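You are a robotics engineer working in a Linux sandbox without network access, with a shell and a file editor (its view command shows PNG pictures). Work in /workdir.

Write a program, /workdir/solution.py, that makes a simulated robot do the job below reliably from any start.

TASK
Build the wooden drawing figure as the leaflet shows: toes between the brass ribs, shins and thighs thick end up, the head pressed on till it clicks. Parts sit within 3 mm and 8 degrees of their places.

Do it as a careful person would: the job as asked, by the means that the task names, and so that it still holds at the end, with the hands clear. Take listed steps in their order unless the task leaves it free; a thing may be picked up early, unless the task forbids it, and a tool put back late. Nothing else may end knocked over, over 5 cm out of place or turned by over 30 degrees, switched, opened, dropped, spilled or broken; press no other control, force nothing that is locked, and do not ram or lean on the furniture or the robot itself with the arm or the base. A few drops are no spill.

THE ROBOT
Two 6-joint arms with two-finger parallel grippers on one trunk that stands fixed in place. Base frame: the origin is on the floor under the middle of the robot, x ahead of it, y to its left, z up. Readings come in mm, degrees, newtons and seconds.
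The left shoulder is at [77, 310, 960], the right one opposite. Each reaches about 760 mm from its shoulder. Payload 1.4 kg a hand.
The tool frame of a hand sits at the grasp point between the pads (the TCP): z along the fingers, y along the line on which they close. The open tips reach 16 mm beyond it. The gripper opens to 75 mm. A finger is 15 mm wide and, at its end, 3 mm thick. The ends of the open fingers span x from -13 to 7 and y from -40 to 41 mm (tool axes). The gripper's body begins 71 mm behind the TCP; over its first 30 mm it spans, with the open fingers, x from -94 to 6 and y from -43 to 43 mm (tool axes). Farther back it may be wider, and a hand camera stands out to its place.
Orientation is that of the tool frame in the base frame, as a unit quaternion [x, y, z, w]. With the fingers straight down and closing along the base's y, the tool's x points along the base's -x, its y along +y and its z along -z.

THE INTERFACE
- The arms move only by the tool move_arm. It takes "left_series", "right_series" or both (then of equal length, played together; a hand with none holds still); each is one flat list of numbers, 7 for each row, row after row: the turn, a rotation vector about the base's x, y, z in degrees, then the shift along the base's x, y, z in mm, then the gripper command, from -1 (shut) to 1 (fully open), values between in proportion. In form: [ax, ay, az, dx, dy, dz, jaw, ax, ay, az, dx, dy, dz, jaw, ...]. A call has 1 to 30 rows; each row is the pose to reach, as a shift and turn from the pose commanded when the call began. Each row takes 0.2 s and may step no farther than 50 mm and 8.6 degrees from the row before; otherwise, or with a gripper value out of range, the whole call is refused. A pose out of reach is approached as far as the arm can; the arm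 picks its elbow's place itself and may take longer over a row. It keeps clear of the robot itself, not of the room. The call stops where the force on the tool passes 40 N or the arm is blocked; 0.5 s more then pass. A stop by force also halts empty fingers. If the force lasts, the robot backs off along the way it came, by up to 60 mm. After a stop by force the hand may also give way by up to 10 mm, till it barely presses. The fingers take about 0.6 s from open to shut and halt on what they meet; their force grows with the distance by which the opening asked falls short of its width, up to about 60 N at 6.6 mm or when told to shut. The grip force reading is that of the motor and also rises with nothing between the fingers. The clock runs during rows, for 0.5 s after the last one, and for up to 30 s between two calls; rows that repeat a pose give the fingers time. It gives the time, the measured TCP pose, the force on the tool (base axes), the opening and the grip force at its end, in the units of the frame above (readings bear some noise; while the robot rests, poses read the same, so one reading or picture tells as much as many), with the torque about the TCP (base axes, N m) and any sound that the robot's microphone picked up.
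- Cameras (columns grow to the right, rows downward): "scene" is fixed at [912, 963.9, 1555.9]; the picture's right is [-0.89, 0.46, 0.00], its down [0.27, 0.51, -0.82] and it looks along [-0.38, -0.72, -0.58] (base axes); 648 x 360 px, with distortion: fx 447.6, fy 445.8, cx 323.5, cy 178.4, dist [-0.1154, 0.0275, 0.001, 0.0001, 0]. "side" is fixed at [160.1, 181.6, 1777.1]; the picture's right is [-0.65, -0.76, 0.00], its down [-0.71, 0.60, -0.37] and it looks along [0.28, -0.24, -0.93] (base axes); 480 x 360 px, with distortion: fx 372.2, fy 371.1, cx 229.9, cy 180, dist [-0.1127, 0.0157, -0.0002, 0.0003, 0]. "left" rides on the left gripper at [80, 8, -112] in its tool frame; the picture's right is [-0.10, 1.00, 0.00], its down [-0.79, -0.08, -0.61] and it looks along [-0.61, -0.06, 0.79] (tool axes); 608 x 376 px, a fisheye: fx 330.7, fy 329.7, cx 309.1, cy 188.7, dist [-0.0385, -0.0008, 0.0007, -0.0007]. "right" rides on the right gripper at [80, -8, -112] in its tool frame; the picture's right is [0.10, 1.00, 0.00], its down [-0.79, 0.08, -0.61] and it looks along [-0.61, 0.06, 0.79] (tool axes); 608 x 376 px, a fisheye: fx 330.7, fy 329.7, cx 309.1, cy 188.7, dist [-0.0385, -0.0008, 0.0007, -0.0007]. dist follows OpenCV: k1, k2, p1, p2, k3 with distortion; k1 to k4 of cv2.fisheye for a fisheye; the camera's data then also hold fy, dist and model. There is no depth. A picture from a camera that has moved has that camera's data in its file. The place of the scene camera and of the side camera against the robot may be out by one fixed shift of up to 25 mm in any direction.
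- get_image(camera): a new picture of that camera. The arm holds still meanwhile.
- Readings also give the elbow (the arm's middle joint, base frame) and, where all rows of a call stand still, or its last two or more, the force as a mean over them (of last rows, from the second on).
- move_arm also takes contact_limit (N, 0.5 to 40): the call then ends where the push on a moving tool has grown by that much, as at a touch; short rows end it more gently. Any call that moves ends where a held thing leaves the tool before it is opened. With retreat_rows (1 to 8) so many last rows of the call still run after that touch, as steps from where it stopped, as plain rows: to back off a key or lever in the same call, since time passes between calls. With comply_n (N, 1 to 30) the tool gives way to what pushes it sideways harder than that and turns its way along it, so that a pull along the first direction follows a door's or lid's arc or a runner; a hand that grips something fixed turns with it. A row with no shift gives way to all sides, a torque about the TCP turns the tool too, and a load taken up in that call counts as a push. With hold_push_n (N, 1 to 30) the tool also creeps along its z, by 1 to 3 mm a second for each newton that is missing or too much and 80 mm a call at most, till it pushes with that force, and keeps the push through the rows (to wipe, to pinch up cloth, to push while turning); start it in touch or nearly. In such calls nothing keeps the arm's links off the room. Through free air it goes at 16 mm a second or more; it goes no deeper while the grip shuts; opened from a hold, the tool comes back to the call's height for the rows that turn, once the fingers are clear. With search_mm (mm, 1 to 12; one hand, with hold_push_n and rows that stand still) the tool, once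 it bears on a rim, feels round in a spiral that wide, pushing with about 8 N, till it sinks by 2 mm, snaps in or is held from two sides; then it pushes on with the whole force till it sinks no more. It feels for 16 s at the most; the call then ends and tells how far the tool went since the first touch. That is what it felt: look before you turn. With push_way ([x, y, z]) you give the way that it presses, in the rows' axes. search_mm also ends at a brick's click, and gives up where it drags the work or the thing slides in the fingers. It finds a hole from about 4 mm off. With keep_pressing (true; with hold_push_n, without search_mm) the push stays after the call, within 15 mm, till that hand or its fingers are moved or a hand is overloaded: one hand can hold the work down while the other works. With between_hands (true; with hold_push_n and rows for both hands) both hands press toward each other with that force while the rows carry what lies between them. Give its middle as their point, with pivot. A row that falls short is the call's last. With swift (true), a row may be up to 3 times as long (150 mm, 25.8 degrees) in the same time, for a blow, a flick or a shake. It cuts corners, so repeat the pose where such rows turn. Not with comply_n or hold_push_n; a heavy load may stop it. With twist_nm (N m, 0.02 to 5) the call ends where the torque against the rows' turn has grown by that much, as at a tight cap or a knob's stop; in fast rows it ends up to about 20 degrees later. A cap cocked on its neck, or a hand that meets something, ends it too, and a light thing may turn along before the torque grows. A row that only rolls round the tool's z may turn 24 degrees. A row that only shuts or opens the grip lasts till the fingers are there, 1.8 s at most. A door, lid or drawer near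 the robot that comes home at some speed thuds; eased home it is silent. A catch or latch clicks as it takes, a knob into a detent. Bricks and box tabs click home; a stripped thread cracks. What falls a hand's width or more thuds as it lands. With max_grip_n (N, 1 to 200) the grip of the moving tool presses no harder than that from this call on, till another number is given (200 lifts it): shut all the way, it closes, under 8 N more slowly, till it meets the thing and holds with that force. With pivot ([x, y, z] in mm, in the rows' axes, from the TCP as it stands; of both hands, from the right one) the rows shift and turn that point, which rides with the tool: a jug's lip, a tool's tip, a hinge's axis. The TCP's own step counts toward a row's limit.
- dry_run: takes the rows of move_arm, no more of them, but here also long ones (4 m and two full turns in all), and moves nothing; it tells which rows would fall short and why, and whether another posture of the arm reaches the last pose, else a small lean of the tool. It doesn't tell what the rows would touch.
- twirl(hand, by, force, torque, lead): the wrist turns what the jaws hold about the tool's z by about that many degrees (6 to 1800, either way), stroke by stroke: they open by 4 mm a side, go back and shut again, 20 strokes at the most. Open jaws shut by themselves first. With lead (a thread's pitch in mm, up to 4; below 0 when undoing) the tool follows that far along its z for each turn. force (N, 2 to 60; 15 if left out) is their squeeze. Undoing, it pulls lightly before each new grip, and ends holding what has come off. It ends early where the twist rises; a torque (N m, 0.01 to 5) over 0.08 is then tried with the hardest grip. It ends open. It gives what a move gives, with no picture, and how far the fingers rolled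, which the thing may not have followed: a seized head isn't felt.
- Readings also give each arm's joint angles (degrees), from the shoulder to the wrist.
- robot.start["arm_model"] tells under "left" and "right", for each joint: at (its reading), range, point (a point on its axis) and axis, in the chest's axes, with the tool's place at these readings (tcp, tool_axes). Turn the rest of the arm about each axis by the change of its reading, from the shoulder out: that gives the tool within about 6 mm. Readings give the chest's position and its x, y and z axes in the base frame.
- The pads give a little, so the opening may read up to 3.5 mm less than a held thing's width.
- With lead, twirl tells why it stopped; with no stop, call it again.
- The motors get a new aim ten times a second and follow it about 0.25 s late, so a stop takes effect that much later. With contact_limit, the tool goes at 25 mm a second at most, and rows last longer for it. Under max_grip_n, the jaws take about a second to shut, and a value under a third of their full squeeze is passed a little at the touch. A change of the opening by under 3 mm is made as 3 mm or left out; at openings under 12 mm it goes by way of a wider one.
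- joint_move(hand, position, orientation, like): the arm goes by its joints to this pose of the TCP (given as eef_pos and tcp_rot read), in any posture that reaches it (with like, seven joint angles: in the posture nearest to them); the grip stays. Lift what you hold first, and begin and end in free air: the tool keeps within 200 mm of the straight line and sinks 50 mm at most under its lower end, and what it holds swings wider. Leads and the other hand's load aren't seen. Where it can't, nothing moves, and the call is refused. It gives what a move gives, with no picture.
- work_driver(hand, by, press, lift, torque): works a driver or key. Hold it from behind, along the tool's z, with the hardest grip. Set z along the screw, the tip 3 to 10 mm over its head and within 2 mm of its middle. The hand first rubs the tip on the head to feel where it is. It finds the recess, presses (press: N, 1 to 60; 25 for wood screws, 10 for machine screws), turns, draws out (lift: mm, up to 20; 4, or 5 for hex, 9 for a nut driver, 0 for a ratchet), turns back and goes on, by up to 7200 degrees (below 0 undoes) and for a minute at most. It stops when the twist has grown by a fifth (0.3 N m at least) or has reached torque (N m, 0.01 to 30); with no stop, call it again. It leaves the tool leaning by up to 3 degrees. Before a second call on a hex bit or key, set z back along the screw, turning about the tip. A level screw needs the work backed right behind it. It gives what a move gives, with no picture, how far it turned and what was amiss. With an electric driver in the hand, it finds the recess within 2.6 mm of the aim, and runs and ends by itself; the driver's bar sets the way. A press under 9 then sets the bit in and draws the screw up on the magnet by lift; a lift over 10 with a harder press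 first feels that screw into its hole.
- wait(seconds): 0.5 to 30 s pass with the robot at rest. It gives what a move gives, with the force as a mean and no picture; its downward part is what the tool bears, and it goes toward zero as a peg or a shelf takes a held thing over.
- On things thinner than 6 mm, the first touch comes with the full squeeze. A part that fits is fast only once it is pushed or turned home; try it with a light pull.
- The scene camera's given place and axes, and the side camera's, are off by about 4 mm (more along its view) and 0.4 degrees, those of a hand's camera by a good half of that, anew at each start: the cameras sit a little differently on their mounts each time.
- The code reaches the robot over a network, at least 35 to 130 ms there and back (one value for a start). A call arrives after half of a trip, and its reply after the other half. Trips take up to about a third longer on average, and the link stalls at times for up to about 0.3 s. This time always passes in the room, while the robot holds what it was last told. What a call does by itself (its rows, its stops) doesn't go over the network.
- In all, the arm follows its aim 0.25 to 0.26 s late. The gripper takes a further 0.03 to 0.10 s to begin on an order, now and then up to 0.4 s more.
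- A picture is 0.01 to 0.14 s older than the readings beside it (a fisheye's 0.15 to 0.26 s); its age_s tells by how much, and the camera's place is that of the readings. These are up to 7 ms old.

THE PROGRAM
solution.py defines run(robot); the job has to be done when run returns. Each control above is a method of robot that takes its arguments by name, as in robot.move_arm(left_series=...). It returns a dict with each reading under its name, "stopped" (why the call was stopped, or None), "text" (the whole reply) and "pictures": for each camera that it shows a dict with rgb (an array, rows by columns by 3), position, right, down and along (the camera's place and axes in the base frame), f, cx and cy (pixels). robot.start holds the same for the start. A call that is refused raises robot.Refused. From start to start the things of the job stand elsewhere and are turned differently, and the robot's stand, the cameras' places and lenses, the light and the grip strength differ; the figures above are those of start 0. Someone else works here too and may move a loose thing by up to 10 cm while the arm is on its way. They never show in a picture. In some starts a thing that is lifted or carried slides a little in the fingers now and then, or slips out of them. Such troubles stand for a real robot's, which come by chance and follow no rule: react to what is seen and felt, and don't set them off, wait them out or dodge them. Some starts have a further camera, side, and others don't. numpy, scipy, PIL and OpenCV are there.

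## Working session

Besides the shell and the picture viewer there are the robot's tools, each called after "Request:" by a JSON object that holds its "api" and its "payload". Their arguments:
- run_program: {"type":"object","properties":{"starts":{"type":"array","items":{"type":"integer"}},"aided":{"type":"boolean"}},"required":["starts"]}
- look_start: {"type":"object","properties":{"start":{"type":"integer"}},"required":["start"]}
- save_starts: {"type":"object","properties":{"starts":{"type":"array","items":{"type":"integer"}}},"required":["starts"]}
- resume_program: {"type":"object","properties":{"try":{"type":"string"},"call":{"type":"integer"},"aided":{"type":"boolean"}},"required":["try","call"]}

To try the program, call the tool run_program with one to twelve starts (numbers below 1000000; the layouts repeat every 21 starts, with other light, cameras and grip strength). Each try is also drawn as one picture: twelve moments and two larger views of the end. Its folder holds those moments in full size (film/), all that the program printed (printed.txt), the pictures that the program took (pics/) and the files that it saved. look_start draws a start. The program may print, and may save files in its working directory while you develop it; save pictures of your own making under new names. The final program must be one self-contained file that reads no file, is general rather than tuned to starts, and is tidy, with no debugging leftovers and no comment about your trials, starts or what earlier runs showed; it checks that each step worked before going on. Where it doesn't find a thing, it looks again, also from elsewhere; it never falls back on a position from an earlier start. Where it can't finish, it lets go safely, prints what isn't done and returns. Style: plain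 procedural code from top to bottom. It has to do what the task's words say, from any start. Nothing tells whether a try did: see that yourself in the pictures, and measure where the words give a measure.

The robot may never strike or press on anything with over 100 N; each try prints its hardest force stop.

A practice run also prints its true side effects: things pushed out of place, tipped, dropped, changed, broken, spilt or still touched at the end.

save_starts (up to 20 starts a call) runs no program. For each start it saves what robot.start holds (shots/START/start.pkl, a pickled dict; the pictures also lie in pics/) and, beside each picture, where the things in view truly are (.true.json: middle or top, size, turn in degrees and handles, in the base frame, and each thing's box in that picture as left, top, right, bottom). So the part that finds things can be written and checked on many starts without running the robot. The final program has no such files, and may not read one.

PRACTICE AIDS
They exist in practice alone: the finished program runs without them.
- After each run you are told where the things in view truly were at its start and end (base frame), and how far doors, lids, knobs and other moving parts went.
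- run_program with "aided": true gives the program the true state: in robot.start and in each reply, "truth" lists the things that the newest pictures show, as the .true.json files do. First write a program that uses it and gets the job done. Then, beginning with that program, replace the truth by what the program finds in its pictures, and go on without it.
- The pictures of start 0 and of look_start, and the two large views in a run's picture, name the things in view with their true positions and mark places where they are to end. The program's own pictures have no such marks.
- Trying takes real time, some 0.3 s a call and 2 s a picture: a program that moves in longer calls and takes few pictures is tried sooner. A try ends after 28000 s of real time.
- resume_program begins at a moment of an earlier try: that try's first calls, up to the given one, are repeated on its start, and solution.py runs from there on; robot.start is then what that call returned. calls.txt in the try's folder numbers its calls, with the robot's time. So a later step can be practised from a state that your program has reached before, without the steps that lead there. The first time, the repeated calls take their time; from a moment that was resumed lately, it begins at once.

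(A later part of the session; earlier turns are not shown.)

```bash
cd /workdir; cat src/i_work.py
```

```text
# ---------------------------------------------------------------- taking, setting down, threading and pressing

SQUEEZE = 45


def draw_off(arm, item):
    """Sets a gripped part straight on its pin or rod and draws it off in short pulls. The soft arm yields aslant, so each pull aims that way
    to give an upright force. Where the part binds, it is let down again."""
    hand, height, binds = hand_pose(arm), 0, 0
    lever = levers(links(arm, joints_now(arm)), item.T[:3, 3])[:, :3]
    slant = lever.T * (GIVE + FLEX) @ lever @ UP
    while height < item.rise - HOVER:
        aim = pose(4 * slant / slant[2]) @ raised(straightened(item, hand), height)
        lag = -glide(arm, aim, raised(aim, 6), pace=3, free=False)[2]
        height, binds = height + 10 - lag, binds + max(lag - 4.5, 0)
        if binds > 7:
            glide(arm, hand, pace=3, free=False)
            raise Mishap(f"the {item.kind} binds in this grip")


def reach_for(world, plan):
    """Puts the open jaws round a part, aiming by a last picture on the way. Gives the hand's pose."""
    arm, item, hand, way = plan.arm, plan.item, plan.start, way_off(plan.item.kind, plan.grip, plan.start)
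    distance = item.rise if way is UP else RISE
    park(world, other_arm(world, arm))
    set_jaws(arm, plan.grip.width + SLACK)
    go(world, arm, joints_for(arm, pose(distance * way) @ hand))
    view, before, earlier, item.views = photograph(arm), middle(item), item.views, None
    seen = fit([[item]], [aligned(view, [item], standing(world), 6)] + earlier, standing(world), doubt=(1, 1, 1, 0.1, 0.1, 2), drift=1)[0]
    require(agreement([item], [seen], standing(world)) > 0.3, f"the {item.kind} has moved")
    item.T = pose(carry(view.hand @ inv(seen.hand), middle(item)) - middle(item)) @ item.T
    hand, arm.gripped = pose(middle(item) - before) @ hand, plan.grip.width
    note_way_out(arm, hand, distance, way)
    close_in(arm, pose(5 * way) @ hand, 1.5, way)
    require(norm(glide(arm, hand, pace=3)) < 6, f"the hand met something beside the {item.kind}")
    return hand


def take(world, plan):
    arm, item, hand = plan.arm, plan.item, reach_for(world, plan)
    set_jaws(arm, 0, max_grip_n=SQUEEZE)
    item.in_hand = item.as_taken = pose((0, -(inv(hand_pose(arm)) @ hand)[1, 3], 0)) @ inv(hand_pose(arm)) @ item.T
    require(max(plan.grip.width - 5, 1.5) < arm.width < plan.grip.width + 2, f"the {item.kind} isn't gripped as planned")
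    if on_pin(item):
        draw_off(arm, item)
    note_way_out(arm, hand, item.rise)
    arm.held, arm.gripped, item.grip, item.lay, item.troubles, item.rise, item.seat = item, arm.width, plan.grip, item.T, 0, RISE, None
    world.loose, world.vacated = without_item(world.loose, item), world.vacated + [middle(item)]
    withdraw(arm)


def has_slipped(arm):
    return arm.width < 0.35 * arm.gripped


def let_go(plan, slack=SLACK):
    arm, way = plan.arm, way_off(plan.item.kind, plan.grip, plan.end)
    require(not has_slipped(arm), f"the {plan.item.kind} has slipped out", Lost)
    set_jaws(arm, plan.grip.width + slack)
    arm.held, plan.item.lay = None, None
    if way is not UP:
        note_way_out(arm, hand_pose(arm), RISE, way)


def set_down(world, plan):
    arm, item, hand = plan.arm, plan.item, plan.end
    go(world, arm, joints_for(arm, raised(hand, RISE)))
    note_way_out(arm, hand, RISE)
    glide(arm, raised(hand, 10))
    glide(arm, raised(hand, -1), pace=3)
    let_go(plan)
    item.T, item.moves = hand @ item.in_hand, item.moves + 1
    world.loose.append(item)
    withdraw(arm)


def sight_in(world, plan):
    """Measures the held part and what it goes on with both cameras. Gives the hand's pose at the seat, and the part's way from there."""
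    arm, item, seat, helper, own = plan.arm, plan.item, plan.seat, other_arm(world, plan.arm), photograph(plan.arm)
    require(not has_slipped(arm), f"the {item.kind} has slipped out", Lost)
    item.T = own.hand @ item.in_hand
    views = look_twice(world, helper, item, [own], carry(seat_pose(world, seat), lattice((-3, 3), (-3, 3), seat.lift - np.array([-1, 5, 10]))))
    park(world, helper)
    require(fit_hold(world, item, seat, views) > 0.3, f"the {item.kind} isn't seen in the hand")
    goal = nearest_fit(item, seat_pose(world, seat))
    return goal @ inv(item.in_hand), (item.T - goal)[:3, 3]


def as_planned(plan, hand):
    return norm((hand - plan.end)[:3, 3]) < 10 and norm(turn_of(hand @ inv(plan.end))) < 10


def onto_tip(world, arm, hand):
    """Lowers the held part past the hand's pose at the tip; where it is blocked, tries again a little to the side."""
    for aim in (hand, pose(np.r_[world.dice.normal(0, 0.6, 2), 0]) @ hand):
        close_in(arm, raised(aim, 2.5), 1)
        glide(arm, raised(aim, -4), pace=3)
        if glide(arm, raised(aim, -10), pace=3)[2] < 6.5:
            return
        glide(arm, raised(hand_pose(arm), 8))
    glide(arm, raised(hand, HOVER))


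def thread(world, plan):
    """Puts the held part on its rod or pin. Tells whether it did; it doesn't where the part lies in the hand otherwise than planned."""
    arm, item, lift, hand = plan.arm, plan.item, plan.seat.lift, plan.end
    go(world, arm, joints_for(arm, raised(hand, lift + HOVER)))
    note_way_out(arm, hand, lift + HOVER)
    for attempt in range(5):
        hand, off = sight_in(world, plan)
        if off[2] < lift - 4 and norm(off[:2]) < 4:
            break
        require(attempt < 4, f"the {item.kind} doesn't go on")
        withdraw(arm)
        if not as_planned(plan, hand):
            return False
        note_way_out(arm, hand, lift + HOVER)
        onto_tip(world, arm, raised(hand, lift))
    hand = seat_pose(world, plan.seat, True) @ inv(seat_pose(world, plan.seat)) @ hand
    for height in np.arange(plan.stop + 0.5, off[2], 30)[::-1]:
        if glide(arm, raised(hand, height))[2] > 5:
            break
    let_go(plan)
    return True


def press_on(world, plan):
    """Presses the held head onto the neck till it is heard to click. Tells whether it did, as thread does."""
    arm = plan.arm
    for force in (20, 26, 30):
        go(world, arm, joints_for(arm, raised(plan.end, HOVER)))
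        note_way_out(arm, plan.end, RISE)
        for attempt in range(4):
            hand, off = sight_in(world, plan)
            if not as_planned(plan, hand):
                return False
            if attempt and norm(off[:2]) < 0.7 + 0.4 * attempt:
                break
            close_in(arm, raised(hand, 4), 0.7)
        glide(arm, raised(hand, -1), pace=3)
        rest, neck = arm.aim, seat_pose(world, plan.seat)[:3, 3]
        pressing = bear_down(arm, rest, neck, np.r_[np.linspace(0, force, 12), force, force])
        clicked = any(word in arm.reply.get("heard", "") for word in ("snap", "click"))
        if pressing:
            bear_down(arm, rest, neck, np.r_[np.linspace(force, 0, 8), 0, 0])
        if clicked:
            let_go(plan, 30)
            return True
    raise Mishap("the head doesn't click")


def count_as_built(world, item, seat):
    if item.kind == "head":
        doubt_all(world, "arm")
    item.T, item.seat, item.checked = settled(world, seat), seat, False
    world.built.append(item)


# ---------------------------------------------------------------- checking and straightening

LEEWAY = {"foot": (4.5, 3.2), "pelvis": (8, 4.5), "chest": (3, 9), "arm": (8, 9)}  # degrees of twist and of tilt


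def doubt_all(world, kind):
    for item in world.built:
        item.checked &= item.kind != kind


def crookedness(world, item):
    """How far a seated part is turned from its place, as a share of its leeway."""
    goal = settled(world, item.seat)
    return np.divide((abs(turn_of(item.T @ inv(goal))[2]), angle(item.T[:3, 2], goal[:3, 2])), LEEWAY.get(item.kind, np.inf)).max()


def nudge(world, plan):
    """Pushes a part straight. Pushed at an arm, it is the chest that turns."""
    arm, item, base = plan.arm, plan.item, base_of(world, plan.item.seat)
    item.nudges += 1
    doubt_all(world, item.kind)
    hand = reach_for(world, plan)
    glide(arm, plan.end @ inv(plan.start) @ hand, pace=1.5, free=False)
    glide(arm, hand, pace=3, free=False)
    if item.kind == "arm":
        base.T = base.T @ spin("z", -twist(world, base))
    withdraw(arm)


def find_seated(world, item):
    """Finds a part that should be in its seat, with two more views where the first two leave a doubt. Gives how high it sits, if it is there."""
    arm, seat, views = nearest_arm(world, item), item.seat, []
    twists = [0] if item.kind in ROUND else np.arange(-60, 61, 10) if item.kind == "foot" else np.arange(-12, 13, 4)
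    park(world, other_arm(world, arm))
    set_jaws(arm, 75)
    for heights in ([0], np.arange(0, seat.lift + 1, 3)):
        item.T = settled(world, seat)
        base, views = fit_figure(world, seat, look_twice(world, arm, item, views), 0.7)
        goal = settled(world, seat)
        item.T = search(item.kind, raised(goal, heights)[:, None] @ spin("z", twists), without(views, standing(world, item)), 1, 4)
        item.views = fit([[item]], views, standing(world), doubt=(2, 2, 2, 5, 5, 8), drift=0.3)[-2:]
        height = (item.T - goal)[2, 3] * (item.kind != "head") if agreement([item], item.views, standing(world)) > 0.3 else np.inf
        if height < 4 and max(crookedness(world, other) for other in [item] + [base] * (item.kind == "arm")) < 1:
            break
    return height


def check_seat(world, item):
    """Makes sure that a part has sunk into its seat and sits straight. One that is a little askew is nudged; else it counts as loose again."""
    height, crooked = find_seated(world, item), crookedness(world, item)
    if height > 4 or crooked > (12 if item.kind in ("foot", "chest") else 1.15):
        world.built = without_item(world.built, item)
        require(height < np.inf, f"the {item.kind} isn't in its seat", Lost)
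        item.rise = max(item.seat.lift + HOVER - height, RISE)
        world.loose.append(item)
        raise Mishap(f"the {item.kind} doesn't sit right")
    if item.kind == "arm":
        crooked = crookedness(world, base_of(world, item.seat))
    if crooked > 1 and item.kind in NUDGES and item.nudges < 4 and (plan := plan_nudge(world, item)):
        nudge(world, plan)
    else:
        item.T = item.T if item.kind in BASES else settled(world, item.seat)
        item.views, item.checked, item.askew, world.setbacks = None, True, crooked > 1.4, 0


# ---------------------------------------------------------------- deciding what to do next

def best_plan(world, item, seats, detours):
    """The cheapest plan to one of the seats, counting what the other seat will cost the part's twin."""
    twins, choices = [other for other in without_item(world.loose, item) if other.kind == item.kind not in ROUND], []
    for seat in seats:
        if plan := plan_move(world, item, seat, detours):
            rest = [plan_move(world, twin, other, 0) for twin in twins for other in without_item(seats, seat)]
            choices.append((plan.cost + sum(then.cost if then else 20 for then in rest), plan))
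    return min(choices, key=lambda choice: choice[0])[1] if choices else None


def examined(world, item):
    if not item.views:
        examine(world, item)
    return item


def plan_for_held(world, item, seats):
    """The held part goes on to its seat if it can and hasn't failed to twice; else it goes back on the table."""
    onward = seats if item.kind == seats[0].kind else []
    plan = item.troubles < 2 and (best_plan(world, item, onward, 0) or best_plan(world, item, onward, 1)) or plan_move(world, item, None, 0)
    if not plan:
        item.in_hand, item.troubles = inv(item.grip.T), -1
    return plan


def plan_ahead(world):
    """A move that an upper part needs before the figure grows too tall to reach past."""
    for step in STEPS[6:8] + STEPS[9:]:
        later = foreseen(world, step)
        for item in [item for item in world.loose if item.kind == step[0].kind and item.moves < 3]:
            if not plan_move(later, examined(world, item), step[0], 0):
                if plan := plan_move(world, item, step[0], 1, later) or plan_move(world, item, step[0], 2, later):
                    return plan
    return None


def plan_for_loose(world, seats):
    """The plan for the part that gets to one of these seats with the fewest stops, else for a neighbour that is in its way."""
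    items = sorted((item for item in world.loose if item.kind == seats[0].kind), key=lambda item: item.seat is None)
    require(items, f"no {seats[0].kind} is to be seen", Lost)
    items = items[:1] if items[0].seat else items
    for detours in range(3):
        for item in items:
            if plan := best_plan(world, examined(world, item), seats, detours):
                return plan
    for item in [item for item in items if not plan_move(world, item, None, 0)]:
        for other in sorted(without_item(world.loose, item), key=lambda other: norm(middle(other) - middle(item)))[:4]:
            if plan_move(changed(world, loose=without_item(world.loose, other)), item, None, 0):
                if plan := plan_move(world, examined(world, other), None, 0):
                    return plan
    return None


def advance(world, seats):
    """Brings a part to one of these seats, or at least nearer to that."""
    if in_hands(world):
        plan = plan_for_held(world, in_hands(world)[0], seats)
    else:
        plan = seats[0].kind == "pelvis" and plan_ahead(world) or plan_for_loose(world, seats)
    require(plan, f"no grip gets a {seats[0].kind} to its place")
    if not plan.arm.held:
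        take(world, plan)
    if not plan.seat:
        set_down(world, plan)
    elif (thread if plan.seat.lift else press_on)(world, plan):
        count_as_built(world, plan.item, plan.seat)
        withdraw(plan.arm)


# ---------------------------------------------------------------- the job

def first_look(robot):
    arms = [new_arm(robot, name) for name in ("left", "right")]
    views = survey(arms)
    calibrate(arms, views)
    world = SimpleNamespace(arms=arms, mats=level(arms, views), stand=thing("stand", np.eye(4)), stand_seen=[], fixed=[], built=[], loose=[], vacated=[], refuted=[],
                            setbacks=0, lost=False, dice=np.random.default_rng(0))
    world.table = world.mats[0].T[2, 3]
    world.leaflets = find_leaflets(world, views)
    take_stock(world, views)
    return world


def look_again(world):
    """Looks the whole table over from new places, keeping off all places to which the figure may have been moved."""
    top, views = max(carry(item.T, item.form.corners)[:, 2].max() for item in [world.stand] + world.built), []
    wary = changed(world, fixed=world.fixed + as_things([(shape([lathe((world.table, 125), (top, 125))], step=12), pose((*world.stand.T[:2, 3], 0)))]))
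    for arm in world.arms:
        if not arm.held:
            set_jaws(arm, 75)
        for q in for_side(arm, SURVEY):
            q = q + world.dice.normal(0, (4, 3, 3, 4, 4, 6), (12, 6))
            q = q[freedom(arm, q) > 1]
            way = next((way for goal in q[travel_room(wary, arm, q) > 12][:2] if (way := route(wary, arm, goal)) is not None), None)
            if way is not None:
                require(follow(arm, way), f"the {arm.name} arm was stopped")
                views.append(photograph(arm))
        park(wary, arm)
    take_stock(world, views)


def recover(world):
    """After a setback: takes the hands clear, and looks for what is lost."""
    fallen = []
    for arm in world.arms:
        take_readings(arm, arm.robot.wait(seconds=0.5))
        if arm.held and has_slipped(arm):
            arm.held.T, arm.held.lay, world.lost = hand_pose(arm) @ arm.held.in_hand, None, True
            fallen, arm.held = [arm.held], None
        if arm.held:
            arm.held.troubles += 1
        withdraw(arm)
    for arm in sorted(world.arms, key=lambda arm: arm.held is not None):
        park(world, arm)
    for item in fallen:
        for seat in open_seats(world):
            if seat.kind == item.kind != "head" and norm((seat_pose(world, seat) - item.T)[:2, 3]) < 6:
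                count_as_built(world, item, seat)
                world.lost = False
    if world.lost:
        look_again(world)
        world.lost = False


def build(world):
    """Works through the leaflet's steps, checking each before the next."""
    for _ in range(80):
        if unchecked := [item for item in world.built if not item.checked]:
            check_seat(world, unchecked[-1])
        elif seats := open_seats(world):
            advance(world, seats)
        else:
            return
    raise Mishap("the work gets no further")


def clear_hands(world):
    for arm in world.arms:
        if arm.held and not has_slipped(arm) and (plan := plan_move(world, arm.held, None, 0)):
            set_down(world, plan)
    for arm in world.arms:
        park(world, arm)


def run(robot):
    world, troubles = first_look(robot), (Mishap, robot.Refused, ValueError)
    for _ in range(25):
        try:
            if world.setbacks:
                recover(world)
            build(world)
            break
        except troubles as trouble:
            print("Setback:", trouble)
            world.setbacks += 1
            world.lost |= isinstance(trouble, Lost) or world.setbacks % 3 == 0
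            if world.setbacks > 8:
                break
    try:
        clear_hands(world)
    except troubles as trouble:
        print("The hands aren't clear:", trouble)
    missing = [seat.kind for step in STEPS for seat in step if not any(item.seat is seat and item.checked and not item.askew for item in world.built)]
    print("Not done: " + ", ".join(missing) + " not in place." if missing else "The figure is built.")
```

```bash
cd /workdir; cat dev/y4.py; echo ------; cat dev/rep.py; echo ------; cat dev/tap.py; echo -----; cat dev/plan1.py; echo ----; cat dev/ed.py; cat dev/tr.sh; echo; cat /tmp/e1.py /tmp/e2.py
```

```text
from rep import *
m=build()
def pitch(T): return np.degrees(np.arccos(np.clip(-T[2,2],-1,1)))*(1 if T[2,0]<0 else -1)
for s in map(int,sys.argv[1:]):
    w,views=offline_world(m,s); line=''; t0=time.time(); w.setbacks=0; w.dice=np.random.default_rng(0)
    def test(it,turn):
        T=it.T; it.T=T@m.spin('z',turn) if it.kind!='arm' else m.turned_about(m.base_of(w,it.seat).T[:3,3],(0,0,turn))@T; t=time.time(); p=m.plan_nudge(w,it); it.T=T
        return f' {it.kind}{turn:+d}:'+(f'{p.arm.name[0]} {pitch(p.start):.0f} c{p.cost:.1f}' if p else 'FAIL')+(f' t{time.time()-t:.0f}' if time.time()-t>5 else '')
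    while left:=m.open_seats(w):
        kind=left[0].kind; it=next(x for x in w.loose if x.kind==kind); w.loose=m.without_item(w.loose,it); it.checked=False; it.rise=m.RISE; m.count_as_built(w,it,left[0])
        if kind=='foot' and len(left)==1:
            for f in w.built: line+=test(f,6)+test(f,-6)
        if kind=='chest': line+=test(it,10)
        if kind=='head':
            for f in w.built:
                if f.kind=='arm': line+=test(f,8)
    print(s,line,flush=True)
------
import sys,pickle,os,glob,json,time,importlib
import numpy as np, cv2
os.chdir('/workdir'); sys.path[:0]=['/workdir','/workdir/dev']
np.set_printoptions(precision=2,suppress=True,linewidth=200)
from mont import mont
from tab import truth
def build(files=None):
    import types
    src=''.join(open(f).read() for f in (files or sorted(glob.glob('src/*.py'))))
    path=f'/tmp/m{os.getpid()}.py'; open(path,'w').write(src); m=types.ModuleType('m'); sys.modules['m']=m; exec(compile(src,path,'exec'),m.__dict__); return m
class Done(BaseException): pass
class Replay:
    class Refused(Exception): pass
    def __init__(s,run):
        s.dir=glob.glob(f'runs/{run}')[0]; s.log=pickle.load(open(s.dir+'/log.pkl','rb')); s.start=s.log[0][2]; s.i=0
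        s.pics=sorted([f for f in glob.glob(s.dir+'/pics/*.png') if not os.path.basename(f).startswith('000')],key=lambda f:int(os.path.basename(f).split('_')[0])); s.np=0
    def __getattr__(s,name):
        if name.startswith('__'): raise AttributeError
        def call(**k):
            s.i+=1
            if s.i>=len(s.log) or s.log[s.i][0]!=name: raise Done(f'{s.i} {name}')
            r=s.log[s.i][2]
            if isinstance(r,str): raise s.Refused(r)
            if name=='get_image':
                c=k['camera']; f=s.pics[s.np]; s.np+=1
                if c not in f: raise Done(f'{s.i} camera')
                r={**r,'pictures':{c:{**r['pictures'][c],'rgb':np.ascontiguousarray(cv2.imread(f)[...,::-1])}}}
            return r
        return call
def overlay(m,v,items,X,half,size=300):
    z=m.unit(X-v.T[:3,3]); x=m.unit(np.cross(z,m.UP)); y=np.cross(z,x); g=np.linspace(-half,half,size)
    im=cv2.remap(np.ascontiguousarray(v.rgb[...,::-1]),m.project(v,X+g[None,:,None]*x+g[:,None,None]*y).astype(np.float32),None,cv2.INTER_CUBIC)
    for form,T in items:
        P=m.outline(form,T,v)[0]; rim=np.ones(len(P)); D=P-v.T[:3,3]; D=D/(D@z)[:,None]*m.norm(X-v.T[:3,3])
        for a,b,r in zip(D@x,D@y,rim):
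            if abs(a)<half and abs(b)<half: cv2.circle(im,(int(round((a/half+1)/2*(size-1)*4)),int(round((b/half+1)/2*(size-1)*4))),3,(255,0,255) if r else (255,255,0),-1,cv2.LINE_AA,2)
    return im
def top(m,v,z=730,res=1.,box=(200,900,-650,720)):
    X,Y=np.meshgrid(np.arange(box[1],box[0],-res),np.arange(box[3],box[2],-res),indexing='ij'); uv=m.project(v,np.dstack([X,Y,np.full_like(X,z)])).astype(np.float32)
    return cv2.remap(np.ascontiguousarray(v.rgb[...,::-1]),uv,None,cv2.INTER_LINEAR),cv2.remap(m.open_pixels(v),uv,None,cv2.INTER_NEAREST)
def load(m,s):
    arms,views,P=pickle.load(open(f'dev/cal{s}.pkl','rb'))
    for v in views: v.tones=m.tones(v.rgb); v.edges=m.edge_field(v.tones); v.free=m.open_pixels(v); v.fields={}; v.known=[]; v.other_hand=[]; v.arm.view=v
    return arms,views,P
KIND={'figure stand':'stand','large waist ball':'waist','small joint ball':'ball','wooden arm':'arm','wooden chest':'chest','wooden foot':'foot','wooden pelvis':'pelvis','wooden shin':'shin','wooden thigh':'thigh'}
def true_things(m,s):
    out=[]
    for t in truth(s):
        k=KIND[t['name']]; f=m.FORMS[k]; T=m.pose(t['centre'])@m.spin('z',t['yaw'])@m.pose(-(f.corners.min(0)+f.corners.max(0))/2); it=m.thing(k,T); it.tilt=t['tilt']; it.c=np.array(t['centre']); it.yaw=t['yaw']; out.append(it)
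    return out

def draw(m,v,items,k=1):
    im=cv2.resize(np.ascontiguousarray(v.rgb[...,::-1]),None,fx=k,fy=k,interpolation=cv2.INTER_CUBIC)
    for it in items:
        for p in m.outline_of([it],v,[])[1]: cv2.circle(im,tuple(int(round(c*4)) for c in (p+.5)*k-.5),2,(255,0,255),-1,cv2.LINE_AA,2)
    return np.ascontiguousarray(im[::-1,::-1])
def box_middle(m,it): return m.carry(it.T,(it.form.corners.min(0)+it.form.corners.max(0))/2)
def loaddet(m,s):
    arms,views,w,C=pickle.load(open(f'dev/det{s}.pkl','rb'))
    for v in views: v.tones=m.tones(v.rgb); v.edges=m.edge_field(v.tones); v.fields={}; v.known=[]; v.other_hand=[]; v.arm.view=v
    for it in C+w.mats+w.leaflets+[w.stand]: it.form=m.FORMS[it.kind]; it.margin=0.3
    TT=[x for x in true_things(m,s)]
    A=[(x.c[:2],box_middle(m,it)[:2]) for it in C for x in TT if x.kind==it.kind and x.kind in('thigh','shin','chest','pelvis','waist') and it.score>15 and m.norm((box_middle(m,it)-x.c)[:2])<40]
    M=cv2.estimateAffinePartial2D(*map(np.array,zip(*A)))[0]
    for x in TT:
        c=np.r_[M@np.r_[x.c[:2],1],x.c[2]-730+w.table]; x.T=m.turned_about(x.c,(0,0,np.degrees(np.arctan2(M[1,0],M[0,0]))),c-x.c)@x.T; x.c0=x.c; x.c=c
    return arms,views,w,C,TT
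def offline_world(m,s):
    arms,views,w,C,TT=loaddet(m,s); w.arms=arms; w.stand_seen=[w.stand.T]; w.built=[]; w.loose=[]; w.fixed=[]; w.vacated=[]; w.marks=pickle.load(open(f"dev/marks{s}.pkl","rb"))
    for k in sorted(set(m.KIT)-{'arm'}): w.loose+=[c for c in C if c.kind==k][:m.KIT.count(k)]
    rack=[c for c in C if c.kind=='rack'][0]; w.fixed=[m.thing('holder',rack.T)]; w.loose+=[m.thing('arm',rack.T@T) for T in m.ON_RACK]
    for it in w.loose:
        x=min(TT,key=lambda x:m.norm(x.c-box_middle(m,it)))
        if x.kind==it.kind and x.tilt in(0,180): it.T=x.T; it.T[2,3]=m.surface(w,it.T[:2,3]) if it.kind!='foot' else it.T[2,3]
        elif it.kind!='arm':
            P=m.carry(it.T,it.form.corners); it.T=m.raised(it.T,(m.surface(w,P)-P[:,2]).max())
    for a in arms: a.read=m.for_side(a,m.HOME); a.held=None
    return w,views

def snapshot(m,run,n):
    d=glob.glob(f'runs/{run}')[0]; w=pickle.load(open(f'{d}/w{n:04d}.pkl','rb'))
    for it in w.mats + w.leaflets + w.fixed + [w.stand] + w.built + w.loose + w.refuted + [a.held for a in w.arms if a.held]: it.form = m.FORMS[it.kind]
    for it in w.built + w.loose: it.seat = it.seat and m.STEPS[it.seat[0]][it.seat[1]]
    if not hasattr(w,'stand_seen'): w.stand_seen=[w.stand.T]
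    w.marks = np.float32(w.marks); return w
def views_between(m,run,w,a,b):
    R=Replay(run); out=[]; k=0
    for i,(name,kw,r) in enumerate(R.log):
        if name=='get_image':
            if a<=i<=b:
                arm=w.arms[kw['camera']=='right']; arm.robot=R; keep=(arm.read,arm.width); R.i,R.np=i-2,k; out.append(m.photograph(arm)); out[-1].call=i; arm.read,arm.width=keep
            k+=1
    return out
------


import pickle as _pickle, time as _time, traceback as _tb, os as _os
np.set_printoptions(precision=1, suppress=True, linewidth=200)
class _TooLong(Exception): pass
class _Tap:
    def __init__(s, r):
        s.r = r; s.start = r.start; s.Refused = r.Refused; s.log = [('start', {}, s.slim(r.start))]
    def slim(s, r):
        return {**r, 'pictures': {c: {k: v for k, v in p.items() if k != 'rgb'} for c, p in r.get('pictures', {}).items()}}
    def __getattr__(s, name):
        def call(**k):
            if len(s.log) > 2600: raise _TooLong()
            try: r = getattr(s.r, name)(**k)
            except s.Refused as e:
                s.log.append((name, k, str(e))); raise
            s.log.append((name, k, s.slim(r)))
            if name != 'get_image':
                odd = [l for l in ("" if name == "dry_run" else r["text"]).split('\n') if any(w in l.lower() for w in ('sound', 'heard', 'click', 'thud', 'short by', 'stopped', 'left the'))]
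                if r.get("stopped") or odd: _say("   !!", r["stopped"], ' / '.join(odd)[:200])
            return r
        return call
_OUT = open('trace.txt', 'w'); _CPU = {}
def _say(*a): print('%4d' % len(TAP.log), *a, file=_OUT, flush=True)
def _crop(v, items, others, X, half, size=200):
    z = unit(X - v.T[:3, 3]); x = unit(np.cross(z, UP)); y = np.cross(z, x); g = np.linspace(-half, half, size)
    im = cv2.remap(np.ascontiguousarray(v.rgb[..., ::-1]), project(v, X + g[None, :, None] * x + g[:, None, None] * y).astype(np.float32), None, cv2.INTER_CUBIC)
    for it in items:
        D = outline_of([it], v, others)[0] - v.T[:3, 3]; D = D / (D @ z)[:, None] * norm(X - v.T[:3, 3])
        for a, b in zip(D @ x, D @ y):
            if abs(a) < half and abs(b) < half: cv2.circle(im, (int(round((a / half + 1) / 2 * (size - 1) * 4)), int(round((b / half + 1) / 2 * (size - 1) * 4))), 2, (255, 0, 255), -1, cv2.LINE_AA, 2)
    return im
def _wrap(name, after=None, before=None):
    f = globals()[name]
    def g(*a, **k):
        if before: before(*a, **k)
        t = _time.process_time()
        try: r = f(*a, **k)
        finally: _CPU[name] = _CPU.get(name, 0) + _time.process_time() - t
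        if after: after(r, *a, **k)
        return r
    globals()[name] = g
def _pitch(T): return np.degrees(np.arccos(np.clip(-T[2, 2], -1, 1))) * (1 if T[2, 0] < 0 else -1)
_agreement = agreement
def _conf(r, group, views, others):
    import sys
    fr = sys._getframe(2); who = fr.f_code.co_name; world = fr.f_locals['world']; item = group[0]
    _say(f'  {who} {item.kind} conf {r:.2f}', item.T[:3, 3], 'tilt %.1f hd %.1f' % (angle(item.T[:3, 2], UP), heading_of(item.T)), [round(100 * _agreement(group, [v], others)) for v in views], fr.f_locals['scores'].round() if who == 'fit_hold' else '')
    held = [a.held for a in world.arms if a.held]
    if who != 'fit_figure' or r < 0.35:
        its = group + ([b for b in [world.stand] + world.built if b.kind in ('stand', 'pelvis', 'chest') and b is not item] if who in ('fit_hold', 'find_seated') else [])
        X = middle(item) - (8 * UP if held else 0)
        cv2.imwrite('v%04d_%s_%s.jpg' % (len(TAP.log), who, item.kind), np.hstack([_crop(v, its, others, X, max(item.form.radius * 1.1, 14) + (14 if held else 4)) for v in views]), [1, 92])
def _slim(world):
    import copy
    memo = {id(a.robot): None for a in world.arms}
    for f in list(FORMS.values()) + list(FINGERS.values()) + [PALM, CAMERA]: memo[id(f)] = None
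    for a in world.arms: memo[id(a.reply)] = None
    memo[id(world.marks)] = world.marks.astype(np.float16)
    for st in STEPS:
        for k, se in enumerate(st): memo[id(se)] = (next(n for n, x in enumerate(STEPS) if x is st), k)
    for it in world.loose + world.built + world.refuted + [a.held for a in world.arms if a.held]: memo[id(getattr(it, 'views', 0))] = None
    return copy.deepcopy(world, memo)
def _adv(world, seats, *a):
    _say('== advance', seats[0].kind, len(seats)); _pickle.dump(_slim(world), open('w%04d.pkl' % (len(TAP.log) - 1), 'wb'))
_wrap('agreement', _conf)
_RAW = []
def _case(world, item, seat, views):
    _pickle.dump((_slim(world), [(n, k) for n, st in enumerate(STEPS) for k, se in enumerate(st) if se is seat][0], [{k: x for k, x in vars(v).items() if k in ('rgb', 'T', 'hand', 'width', 'f', 'centre', 'dist', 'free')} for v in views]), open('h%04d_%s.pkl' % (len(TAP.log), item.kind), 'wb'))
_wrap('fit_hold', before=_case)
_wrap('advance', before=_adv)
_wrap('take', before=lambda w, p: _say(f' take {p.item.kind} {p.arm.name} pitch {_pitch(p.start):.0f}>{_pitch(p.end):.0f} w {p.grip.width} stop {p.stop:.0f} cost {p.cost:.1f}', 'seat' if p.seat else 'REST', p.end[:3, 3]),
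      after=lambda r, w, p: _say('  width %.1f' % p.arm.width))
_wrap('glide', lambda r, arm, *P, **k: _say('   glide to z %.1f miss' % P[-1][2, 3], r))
def _si(world, p): world._old = p.item.in_hand
_wrap('sight_in', before=_si, after=lambda r, w, p: _say('  in hand', carry(p.item.in_hand, p.item.form.middle) - carry(w._old, p.item.form.middle), turn_of(p.item.in_hand @ inv(w._old)), 'off', r[1] - p.seat.lift * UP, turn_of(p.item.T @ inv(r[0] @ p.item.in_hand))))
_wrap('check_seat', lambda r, w, it: _say('  SEAT' if it.checked else '  NUDGED', it.kind), before=lambda w, it: _pickle.dump(_slim(w), open('w%04d.pkl' % (len(TAP.log) - 1), 'wb')))
_wrap('find_seated', lambda r, w, it: _say('  seated %s h %.1f twist %.1f base %.1f crooked %.2f facing %.1f' % (it.kind, r, twist(w, it), twist(w, base_of(w, it.seat)), crookedness(w, it), facing(w))))
_wrap('plan_nudge', lambda p, w, it: p and _say(f' nudge {it.kind} {p.arm.name} pitch {_pitch(p.start):.0f} cost {p.cost:.1f}', (p.end - p.start)[:3, 3]))
_wrap('recover', before=lambda w: _say('== recover'))
_wrap('take_stock', lambda r, w, v: _say('  STOCK', len(v), w.stand.T[:3, 3], round(heading_of(w.stand.T)), [(i.kind, *middle(i)[:2].round().astype(int).tolist(), round(getattr(i, 'score', 0))) for i in w.loose]))
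_wrap('set_down', before=lambda w, p: _say(' set_down', p.arm.name, p.end[:3, 3]))
_wrap('press_on', before=lambda w, p: _say(f' press {p.arm.name} pitch {_pitch(p.end):.0f}'))
_wrap('thread', before=lambda w, p: _say(f' thread {p.item.kind} {p.arm.name} pitch {_pitch(p.end):.0f} stop {p.stop:.0f}'))
_print = print
def print(*a, **k):
    _print(*a, **k)
    if not k: _say('** PRINT', *a)
for _n in ('route', 'look', 'fit', 'search', 'plan_move', 'first_look', 'photograph'): _wrap(_n)
_run = run
def run(robot):
    global TAP
    TAP = _Tap(robot); t = _time.time()
    try: _run(TAP)
    except Exception: _say(_tb.format_exc()); print(_tb.format_exc()[-300:])
    import resource; _say('mem', resource.getrusage(resource.RUSAGE_SELF).ru_maxrss // 1024)
    _pickle.dump(TAP.log, open('log.pkl', 'wb')); _say('real %.0f cpu %.0f' % (_time.time() - t, _time.process_time()), {k: round(v) for k, v in _CPU.items()})
def _load(robot, path):
    global WORLD
    WORLD = w = _pickle.load(open(path, 'rb'))
    for it in w.mats + w.leaflets + w.fixed + [w.stand] + w.built + w.loose + [a.held for a in w.arms if a.held]: it.form = FORMS[it.kind]
    for it in w.built + w.loose: it.seat = it.seat and STEPS[it.seat[0]][it.seat[1]]
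    w.marks = np.float32(w.marks)
    for it in w.refuted: it.form = FORMS[it.kind]
    for a in w.arms: a.robot = robot; a.reply = robot.start
    return w
-----
from rep import *
m=build()
def pitch(T): return np.degrees(np.arccos(np.clip(-T[2,2],-1,1)))*(1 if T[2,0]<0 else -1)
def show(kind,p,d,t): return f' {kind}'+(f'{"+"*d}:{p.arm.name[0]} {pitch(p.start):.0f}'+(f'>{pitch(p.end):.0f}' if abs(pitch(p.end)-pitch(p.start))>5 else '')+(f' f{p.stop:.0f}' if p.stop else '')+(f' c{p.cost:.0f}' if p.cost>3 else '')+(f' w{p.grip.width:.0f}' if kind in('foot','pelvis','chest','arm') else '') if p else ':FAIL')+(f' t{time.time()-t:.0f}' if time.time()-t>8 else '')+' |'
< truncated lines 224-300 >
...    item.T = found.T
        world.stand_seen = [world.stand.T]
''')
sub('g_plan.py','ALL_ROUND = spin(','''CENTRING = {"foot": grips_at((0, -21, 8.5), (75, 90, 105, 255, 270, 285), 17.5), "chest": grips_at((40, 0, 27.4), (0, 180), 12.8),
            "arm": grips_at((0, 0, 7.3), (0, 180), 21.6)}
ALL_ROUND = spin(''')
sub('g_plan.py','def usable_grips(kind):','def usable_grips(kind, centring=False):')
sub('g_plan.py','    for grip in GRIPS[kind]:','    for grip in (CENTRING if centring else GRIPS)[kind]:')
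sub('g_plan.py','def foreseen(','''def plan_squeeze(world, item, beyond):
    """The best hold in which closing jaws push a seated part to where it ought to be, or beyond that by a share of the way; or None."""
    grips, goal, best = usable_grips(item.kind, True), settled(world, item.seat, True), SimpleNamespace(cost=np.inf)
    in_part = SAME[item.kind] @ np.array([grip.T for grip in grips])[:, None]
    costs = np.array([first_guess(world, arm, item, goal, in_part, RISE, 0.7) for arm in world.arms]) + np.array([[grip.cost] for grip in grips])
    for a, g, t in zip(*np.unravel_index(np.argsort(costs, None), costs.shape)):
        arm, hand = world.arms[a], goal @ in_part[g, t]
        if costs[a, g, t] < best.cost and may_hold(world, arm, item, hand[None], grips[g].width)[0]:
            off = carry(inv(hand) @ item.T @ in_part[g, t], grips[g].at)[1]
            grip, hand = changed(grips[g], width=grips[g].width + 2 * abs(off)), hand @ pose((0, -beyond * off, 0))
            if (cost := costs[a, g, t] + try_hold(world, arm, item, grip, hand, RISE, 2)[0]) < best.cost:
                best = SimpleNamespace(arm=arm, item=item, grip=grip, start=hand, cost=cost)
    return best if best.cost < np.inf else None


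def foreseen(''')
between('g_plan.py','\n\ndef changed(',None,'')
sub('a_geom.py','def unit(v):','''def changed(record, **changes):
    return SimpleNamespace(**vars(record) | changes)


def unit(v):''')
sub('g_plan.py','SimpleNamespace(**vars(item.grip) | {"T": inv(item.in_hand)})','changed(item.grip, T=inv(item.in_hand))')
sub('g_plan.py','SimpleNamespace(**vars(grip), passes=rods[np.r_[met, True].argmax()])','changed(grip, passes=rods[np.r_[met, True].argmax()])')
sub('e_fit.py','SimpleNamespace(**vars(view) | {"T": back @ view.T, "hand": back @ view.hand})','changed(view, T=back @ view.T, hand=back @ view.hand)')
sub('e_fit.py','[SimpleNamespace(**vars(view)) for view in views]','[changed(view) for view in views]')
sub('e_fit.py','SimpleNamespace(**vars(view) | {"known": items, "fields": {}})','changed(view, known=items, fields={})')
# looking
sub('h_look.py','(175, 215, 270, 350)','(175, 215, 270, 350, 450)')
sub('h_look.py','''    q = world.dice.permutation(q[freedom(arm, q) > 5])[:250]
    q = q[travel_room(world, arm, q) > 12]
''','''    untried, q = world.dice.permutation(q[freedom(arm, q) > 5]), q[:0]
    while len(q) < 30 and len(untried):
        q, untried = np.vstack([q, untried[:300][travel_room(world, arm, untried[:300]) > 12]]), untried[300:]
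''')
between('h_look.py','def fit_figure(','def fit_hold(','''def fit_figure(world, seat, views, drift):
    """Finds the figure in the views, without the part of this seat. Gives what the seat is on, and the views as corrected."""
    base, others = base_of(world, seat), standing(world) + in_hands(world)
    figure = [base] + [item for item in [world.stand] + world.built if item is not base and item.seat is not seat]
    top = [item for item in figure if base.kind == "chest" and (item is base or item.seat and item.seat.base == "chest")]
    world.stand.T = levelled(world.stand.T, carry(world.stand.T, 170 * UP))
    for item in world.built:
        item.T = item.T if item.kind in BASES else settled(world, item.seat)
    shift_to_fit(figure, views, others, 10)
    if top:
        turns, masked = base.T @ spin("z", np.arange(-12, 13, 1.5)) @ inv(base.T), without(views, [])
        turn = turns[sum(evidence(item.kind, turns @ item.T, masked, 1.3) for item in top).argmax()]
        for item in top:
            item.T = turn @ item.T
    views = fit([figure], views, others, doubt=(2, 2, 2, 0.5, 0.5, 3 if base is world.stand else 0.05), drift=drift)
    views = fit([top], views, others, doubt=(0.3, 0.3, 0.3, 0.5, 0.5, 3), drift=np.minimum(drift, 0.3), spreads=(1.5, 1, 0.8)) if top else views
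    require(agreement(figure, views, others) > 0.3, "the stand isn't where it was", Lost)
    world.stand_seen += [world.stand.T] * (base is world.stand)
    return base, views


''')
sub('h_look.py','''    masked, kept = without(views, standing(world)), item.T
''','''    slid = slid[carry(slid, item.form.middle)[:, 2] < carry(own.hand @ item.as_taken, item.form.middle)[2] + 2]
    masked, kept = without(views, standing(world)), item.T
''')
# taking
between('i_work.py','def take(world, plan):','def has_slipped(','''def reach_for(world, plan):
    """Puts the open jaws round a part, aiming by a last picture on the way. Gives the hand's pose."""
    arm, item, hand, way = plan.arm, plan.item, plan.start, way_off(plan.item.kind, plan.grip, plan.start)
    distance = item.rise if way is UP else RISE
    park(world, other_arm(world, arm))
    set_jaws(arm, plan.grip.width + SLACK)
    go(world, arm, joints_for(arm, pose(distance * way) @ hand))
    view, before, earlier, item.views = photograph(arm), middle(item), item.views, None
    seen = fit([[item]], [aligned(view, [item], standing(world), 6)] + earlier, standing(world), doubt=(1, 1, 1, 0.1, 0.1, 2), drift=1)[0]
    require(agreement([item], [seen], standing(world)) > 0.3, f"the {item.kind} has moved")
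    item.T = pose(carry(view.hand @ inv(seen.hand), middle(item)) - middle(item)) @ item.T
    hand, arm.gripped = pose(middle(item) - before) @ hand, plan.grip.width
    note_way_out(arm, hand, distance, way)
    close_in(arm, pose(5 * way) @ hand, 1.5, way)
    require(norm(glide(arm, hand, pace=3)) < 6, f"the hand met something beside the {item.kind}")
    return hand


def take(world, plan):
    arm, item, hand = plan.arm, plan.item, reach_for(world, plan)
    set_jaws(arm, 0, max_grip_n=SQUEEZE)
    item.in_hand = item.as_taken = pose((0, -(inv(hand_pose(arm)) @ hand)[1, 3], 0)) @ inv(hand_pose(arm)) @ item.T
    require(max(plan.grip.width - 5, 1.5) < arm.width < plan.grip.width + 2, f"the {item.kind} isn't gripped as planned")
    if on_pin(item):
        draw_off(arm, item)
    note_way_out(arm, hand, item.rise)
    arm.held, arm.gripped, item.grip, item.lay, item.troubles, item.rise, item.seat = item, arm.width, plan.grip, item.T, 0, RISE, None
    world.loose, world.vacated = without_item(world.loose, item), world.vacated + [middle(item)]
    withdraw(arm)


''')
sub('i_work.py','''    for height in np.arange(plan.stop + 0.5, off[2], 30)[::-1]:''','''    hand = seat_pose(world, plan.seat, True) @ inv(seat_pose(world, plan.seat)) @ hand
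    for height in np.arange(plan.stop + 0.5, off[2], 30)[::-1]:''')
between('i_work.py','def check_seat(','# ---------------------------------------------------------------- deciding','''def count_as_built(world, item, seat):
    item.T, item.seat = settled(world, seat), seat
    world.built.append(item)
    for other in world.built:
        other.checked &= other is not item and not (item.kind == "head" and other.kind == "arm")


# ---------------------------------------------------------------- checking and squaring up

LEEWAY = {"foot": (4.5, 3.2), "pelvis": (8, 4.5), "chest": (3, 9), "arm": (6, 9)}  # degrees of twist and of tilt


def crookedness(world, item):
    """How far a seated part is turned from its place, as a share of its leeway. An arm answers for the chest too."""
    goal, base = settled(world, item.seat), base_of(world, item.seat)
    errors = abs(turn_of(item.T @ inv(goal))[2]), angle(item.T[:3, 2], goal[:3, 2])
    return max(*np.divide(errors, LEEWAY.get(item.kind, np.inf)), abs(twist(world, base)) / LEEWAY["chest"][0] * (item.kind == "arm"))


def square_up(world, item):
    """Closes the jaws gently on a seated part where it ought to be, which pushes it there. An arm on a straight chest is turned on its pin."""
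    base, plan = base_of(world, item.seat), plan_squeeze(world, item, 0.5 * (item.squeezes > 0))
    item.squeezes += 1
    require(plan, f"no grip can straighten the {item.kind}")
    reach_for(world, plan)
    set_jaws(plan.arm, 0, max_grip_n=6)
    if item.kind == "arm" and abs(twist(world, base)) < LEEWAY["chest"][0]:
        glide(plan.arm, turned_about(item.T[:3, 3], -twist(world, item) * UP) @ hand_pose(plan.arm), pace=3, free=False)
    elif item.kind == "arm":
        base.T = base.T @ spin("z", -twist(world, base))
    withdraw(plan.arm)


def find_seated(world, item):
    """Finds a part that should be in its seat, with two more views where the first two leave a doubt. Gives how high it sits, if it is there."""
    arm, seat, views = nearest_arm(world, item), item.seat, []
    twists = [0] if item.kind in ROUND else np.arange(-60, 61, 10) if item.kind == "foot" else np.arange(-12, 13, 4)
    park(world, other_arm(world, arm))
    set_jaws(arm, 75)
    for heights in ([0], np.arange(0, seat.lift + 1, 3)):
        item.T = settled(world, seat)
        views = fit_figure(world, seat, look_twice(world, arm, item, views), 0.7)[1]
        goal = settled(world, seat)
        item.T = search(item.kind, raised(goal, heights)[:, None] @ spin("z", twists), without(views, standing(world, item)), 1, 4)
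        item.views = fit([[item]], views, standing(world), doubt=(2, 2, 2, 5, 5, 8), drift=0.3)[-2:]
        height = (item.T - goal)[2, 3] * (item.kind != "head") if agreement([item], item.views, standing(world)) > 0.3 else np.inf
        if height < 4 and crookedness(world, item) < 1:
            break
    return height


def check_seat(world, item):
    """Makes sure that a part has sunk into its seat and sits straight. One that is askew is squared up; one that is stuck counts as loose again."""
    height, crooked = find_seated(world, item), crookedness(world, item)
    if height > 4 or crooked > (6 if item.kind in CENTRING else 1):
        world.built = without_item(world.built, item)
        require(height < np.inf, f"the {item.kind} isn't in its seat", Lost)
        item.rise = max(item.seat.lift + HOVER - height, RISE)
        world.loose.append(item)
        raise Mishap(f"the {item.kind} doesn't sit right")
    if crooked > 1 and item.squeezes < 4:
        square_up(world, item)
    else:
        item.T = item.T if item.kind in BASES else settled(world, item.seat)
        item.views, item.checked, item.askew, world.setbacks = None, True, crooked > 1.4, 0


''')
sub('i_work.py','''        withdraw(plan.arm)
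        check_seat(world, plan.item)
        world.setbacks = 0
''','''        withdraw(plan.arm)
''')
sub('i_work.py','item.in_hand, item.troubles = inv(item.grip.T), -1','item.in_hand, item.troubles = inv(item.grip.T), -1')
sub('i_work.py','''                count_as_built(world, item, seat)
                check_seat(world, item)
''','''                count_as_built(world, item, seat)
''')
between('i_work.py','def build(world):','def clear_hands(','''def build(world):
    """Works through the leaflet's steps, checking each before the next."""
    for _ in range(80):
        if unchecked := [item for item in world.built if not item.checked]:
            check_seat(world, unchecked[-1])
        elif seats := open_seats(world):
            advance(world, seats)
        else:
            return
    raise Mishap("the work gets no further")


''')
sub('i_work.py','if all(item.seat is not seat for item in world.built)]\n    print(','if not any(item.seat is seat and item.checked and not item.askew for item in world.built)]\n    print(')
sub('i_work.py','''fixed=[], built=[],''','''stand_seen=[], fixed=[], built=[],''')
# dev tools
sub('/workdir/dev/tap.py',"if who in ('fit_hold', 'check_seat')","if who in ('fit_hold', 'find_seated')")
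sub('/workdir/dev/tap.py',"_wrap('check_seat', lambda r, w, it: _say('  SEAT', it.kind))","""_wrap('check_seat', lambda r, w, it: _say('  SEAT' if it.checked else '  SQUEEZED', it.kind), before=lambda w, it: _pickle.dump(_slim(w), open('w%04d.pkl' % (len(TAP.log) - 1), 'wb')))
_wrap('find_seated', lambda r, w, it: _say('  seated %s h %.1f twist %.1f base %.1f crooked %.2f facing %.1f' % (it.kind, r, twist(w, it), twist(w, base_of(w, it.seat)), crookedness(w, it), facing(w))))
_wrap('plan_squeeze', lambda p, w, it, b: p and _say(f' squeeze {it.kind} {p.arm.name} pitch {_pitch(p.start):.0f} w {p.grip.width:.1f} cost {p.cost:.1f}'))""")
sub('/workdir/dev/tap.py',"fr.f_locals['scores'].round() if 'scores' in fr.f_locals else ''","fr.f_locals['scores'].round() if who == 'fit_hold' else ''")
sub('/workdir/dev/rep.py',"w.arms=arms; w.built=[];","w.arms=arms; w.stand_seen=[w.stand.T]; w.built=[];")
sub('/workdir/dev/rep.py',"    w.marks = np.float32(w.marks); return w","    if not hasattr(w,'stand_seen'): w.stand_seen=[w.stand.T]\n    w.marks = np.float32(w.marks); return w")
import sys; sys.path.insert(0,'/workdir/dev')
from ed import *
between('g_plan.py','CENTRING = {','ALL_ROUND = spin(','''OVER_RIBS = [changed(grip, T=raised(grip.T, 5.2 - bottoms(hand_solids(grip.T, 0)[:2]))) for grip in grips_at((0, -21, 8), (75, 90, 105, 255, 270, 285), 17.5)[1::3]]
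CENTRING = {"foot": OVER_RIBS, "chest": grips_at((40, 0, 27.4), (0, 180), 12.8), "arm": grips_at((0, 0, 7.3), (0, 180), 21.6)}
''')
between('i_work.py','def square_up(','def find_seated(','''def square_up(world, plan):
    """Closes the jaws gently on a seated part where it ought to be, which pushes it there. An arm on a straight chest is turned on its pin."""
    arm, item, base = plan.arm, plan.item, base_of(world, plan.item.seat)
    item.squeezes += 1
    doubt_all(world, item.kind)
    reach_for(world, plan)
    set_jaws(arm, 0, max_grip_n=6)
    if item.kind == "arm" and abs(twist(world, base)) < LEEWAY["chest"][0]:
        glide(arm, turned_about(item.T[:3, 3], -twist(world, item) * UP) @ hand_pose(arm), pace=3, free=False)
    elif item.kind == "arm":
        base.T = base.T @ spin("z", -twist(world, base))
    withdraw(arm)


''')
sub('i_work.py','''    if crooked > 1 and item.squeezes < 4:
        square_up(world, item)''','''    if crooked > 1 and item.squeezes < 4 and (plan := plan_squeeze(world, item, 0.5 * (item.squeezes > 0))):
        square_up(world, plan)''')
between('i_work.py','def count_as_built(','# ---------------------------------------------------------------- checking','''def count_as_built(world, item, seat):
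    if item.kind == "head":
        doubt_all(world, "arm")
    item.T, item.seat, item.checked = settled(world, seat), seat, False
    world.built.append(item)


''')
sub('i_work.py','def crookedness(','''def doubt_all(world, kind):
    for item in world.built:
        item.checked &= item.kind != kind


def crookedness(''')
```

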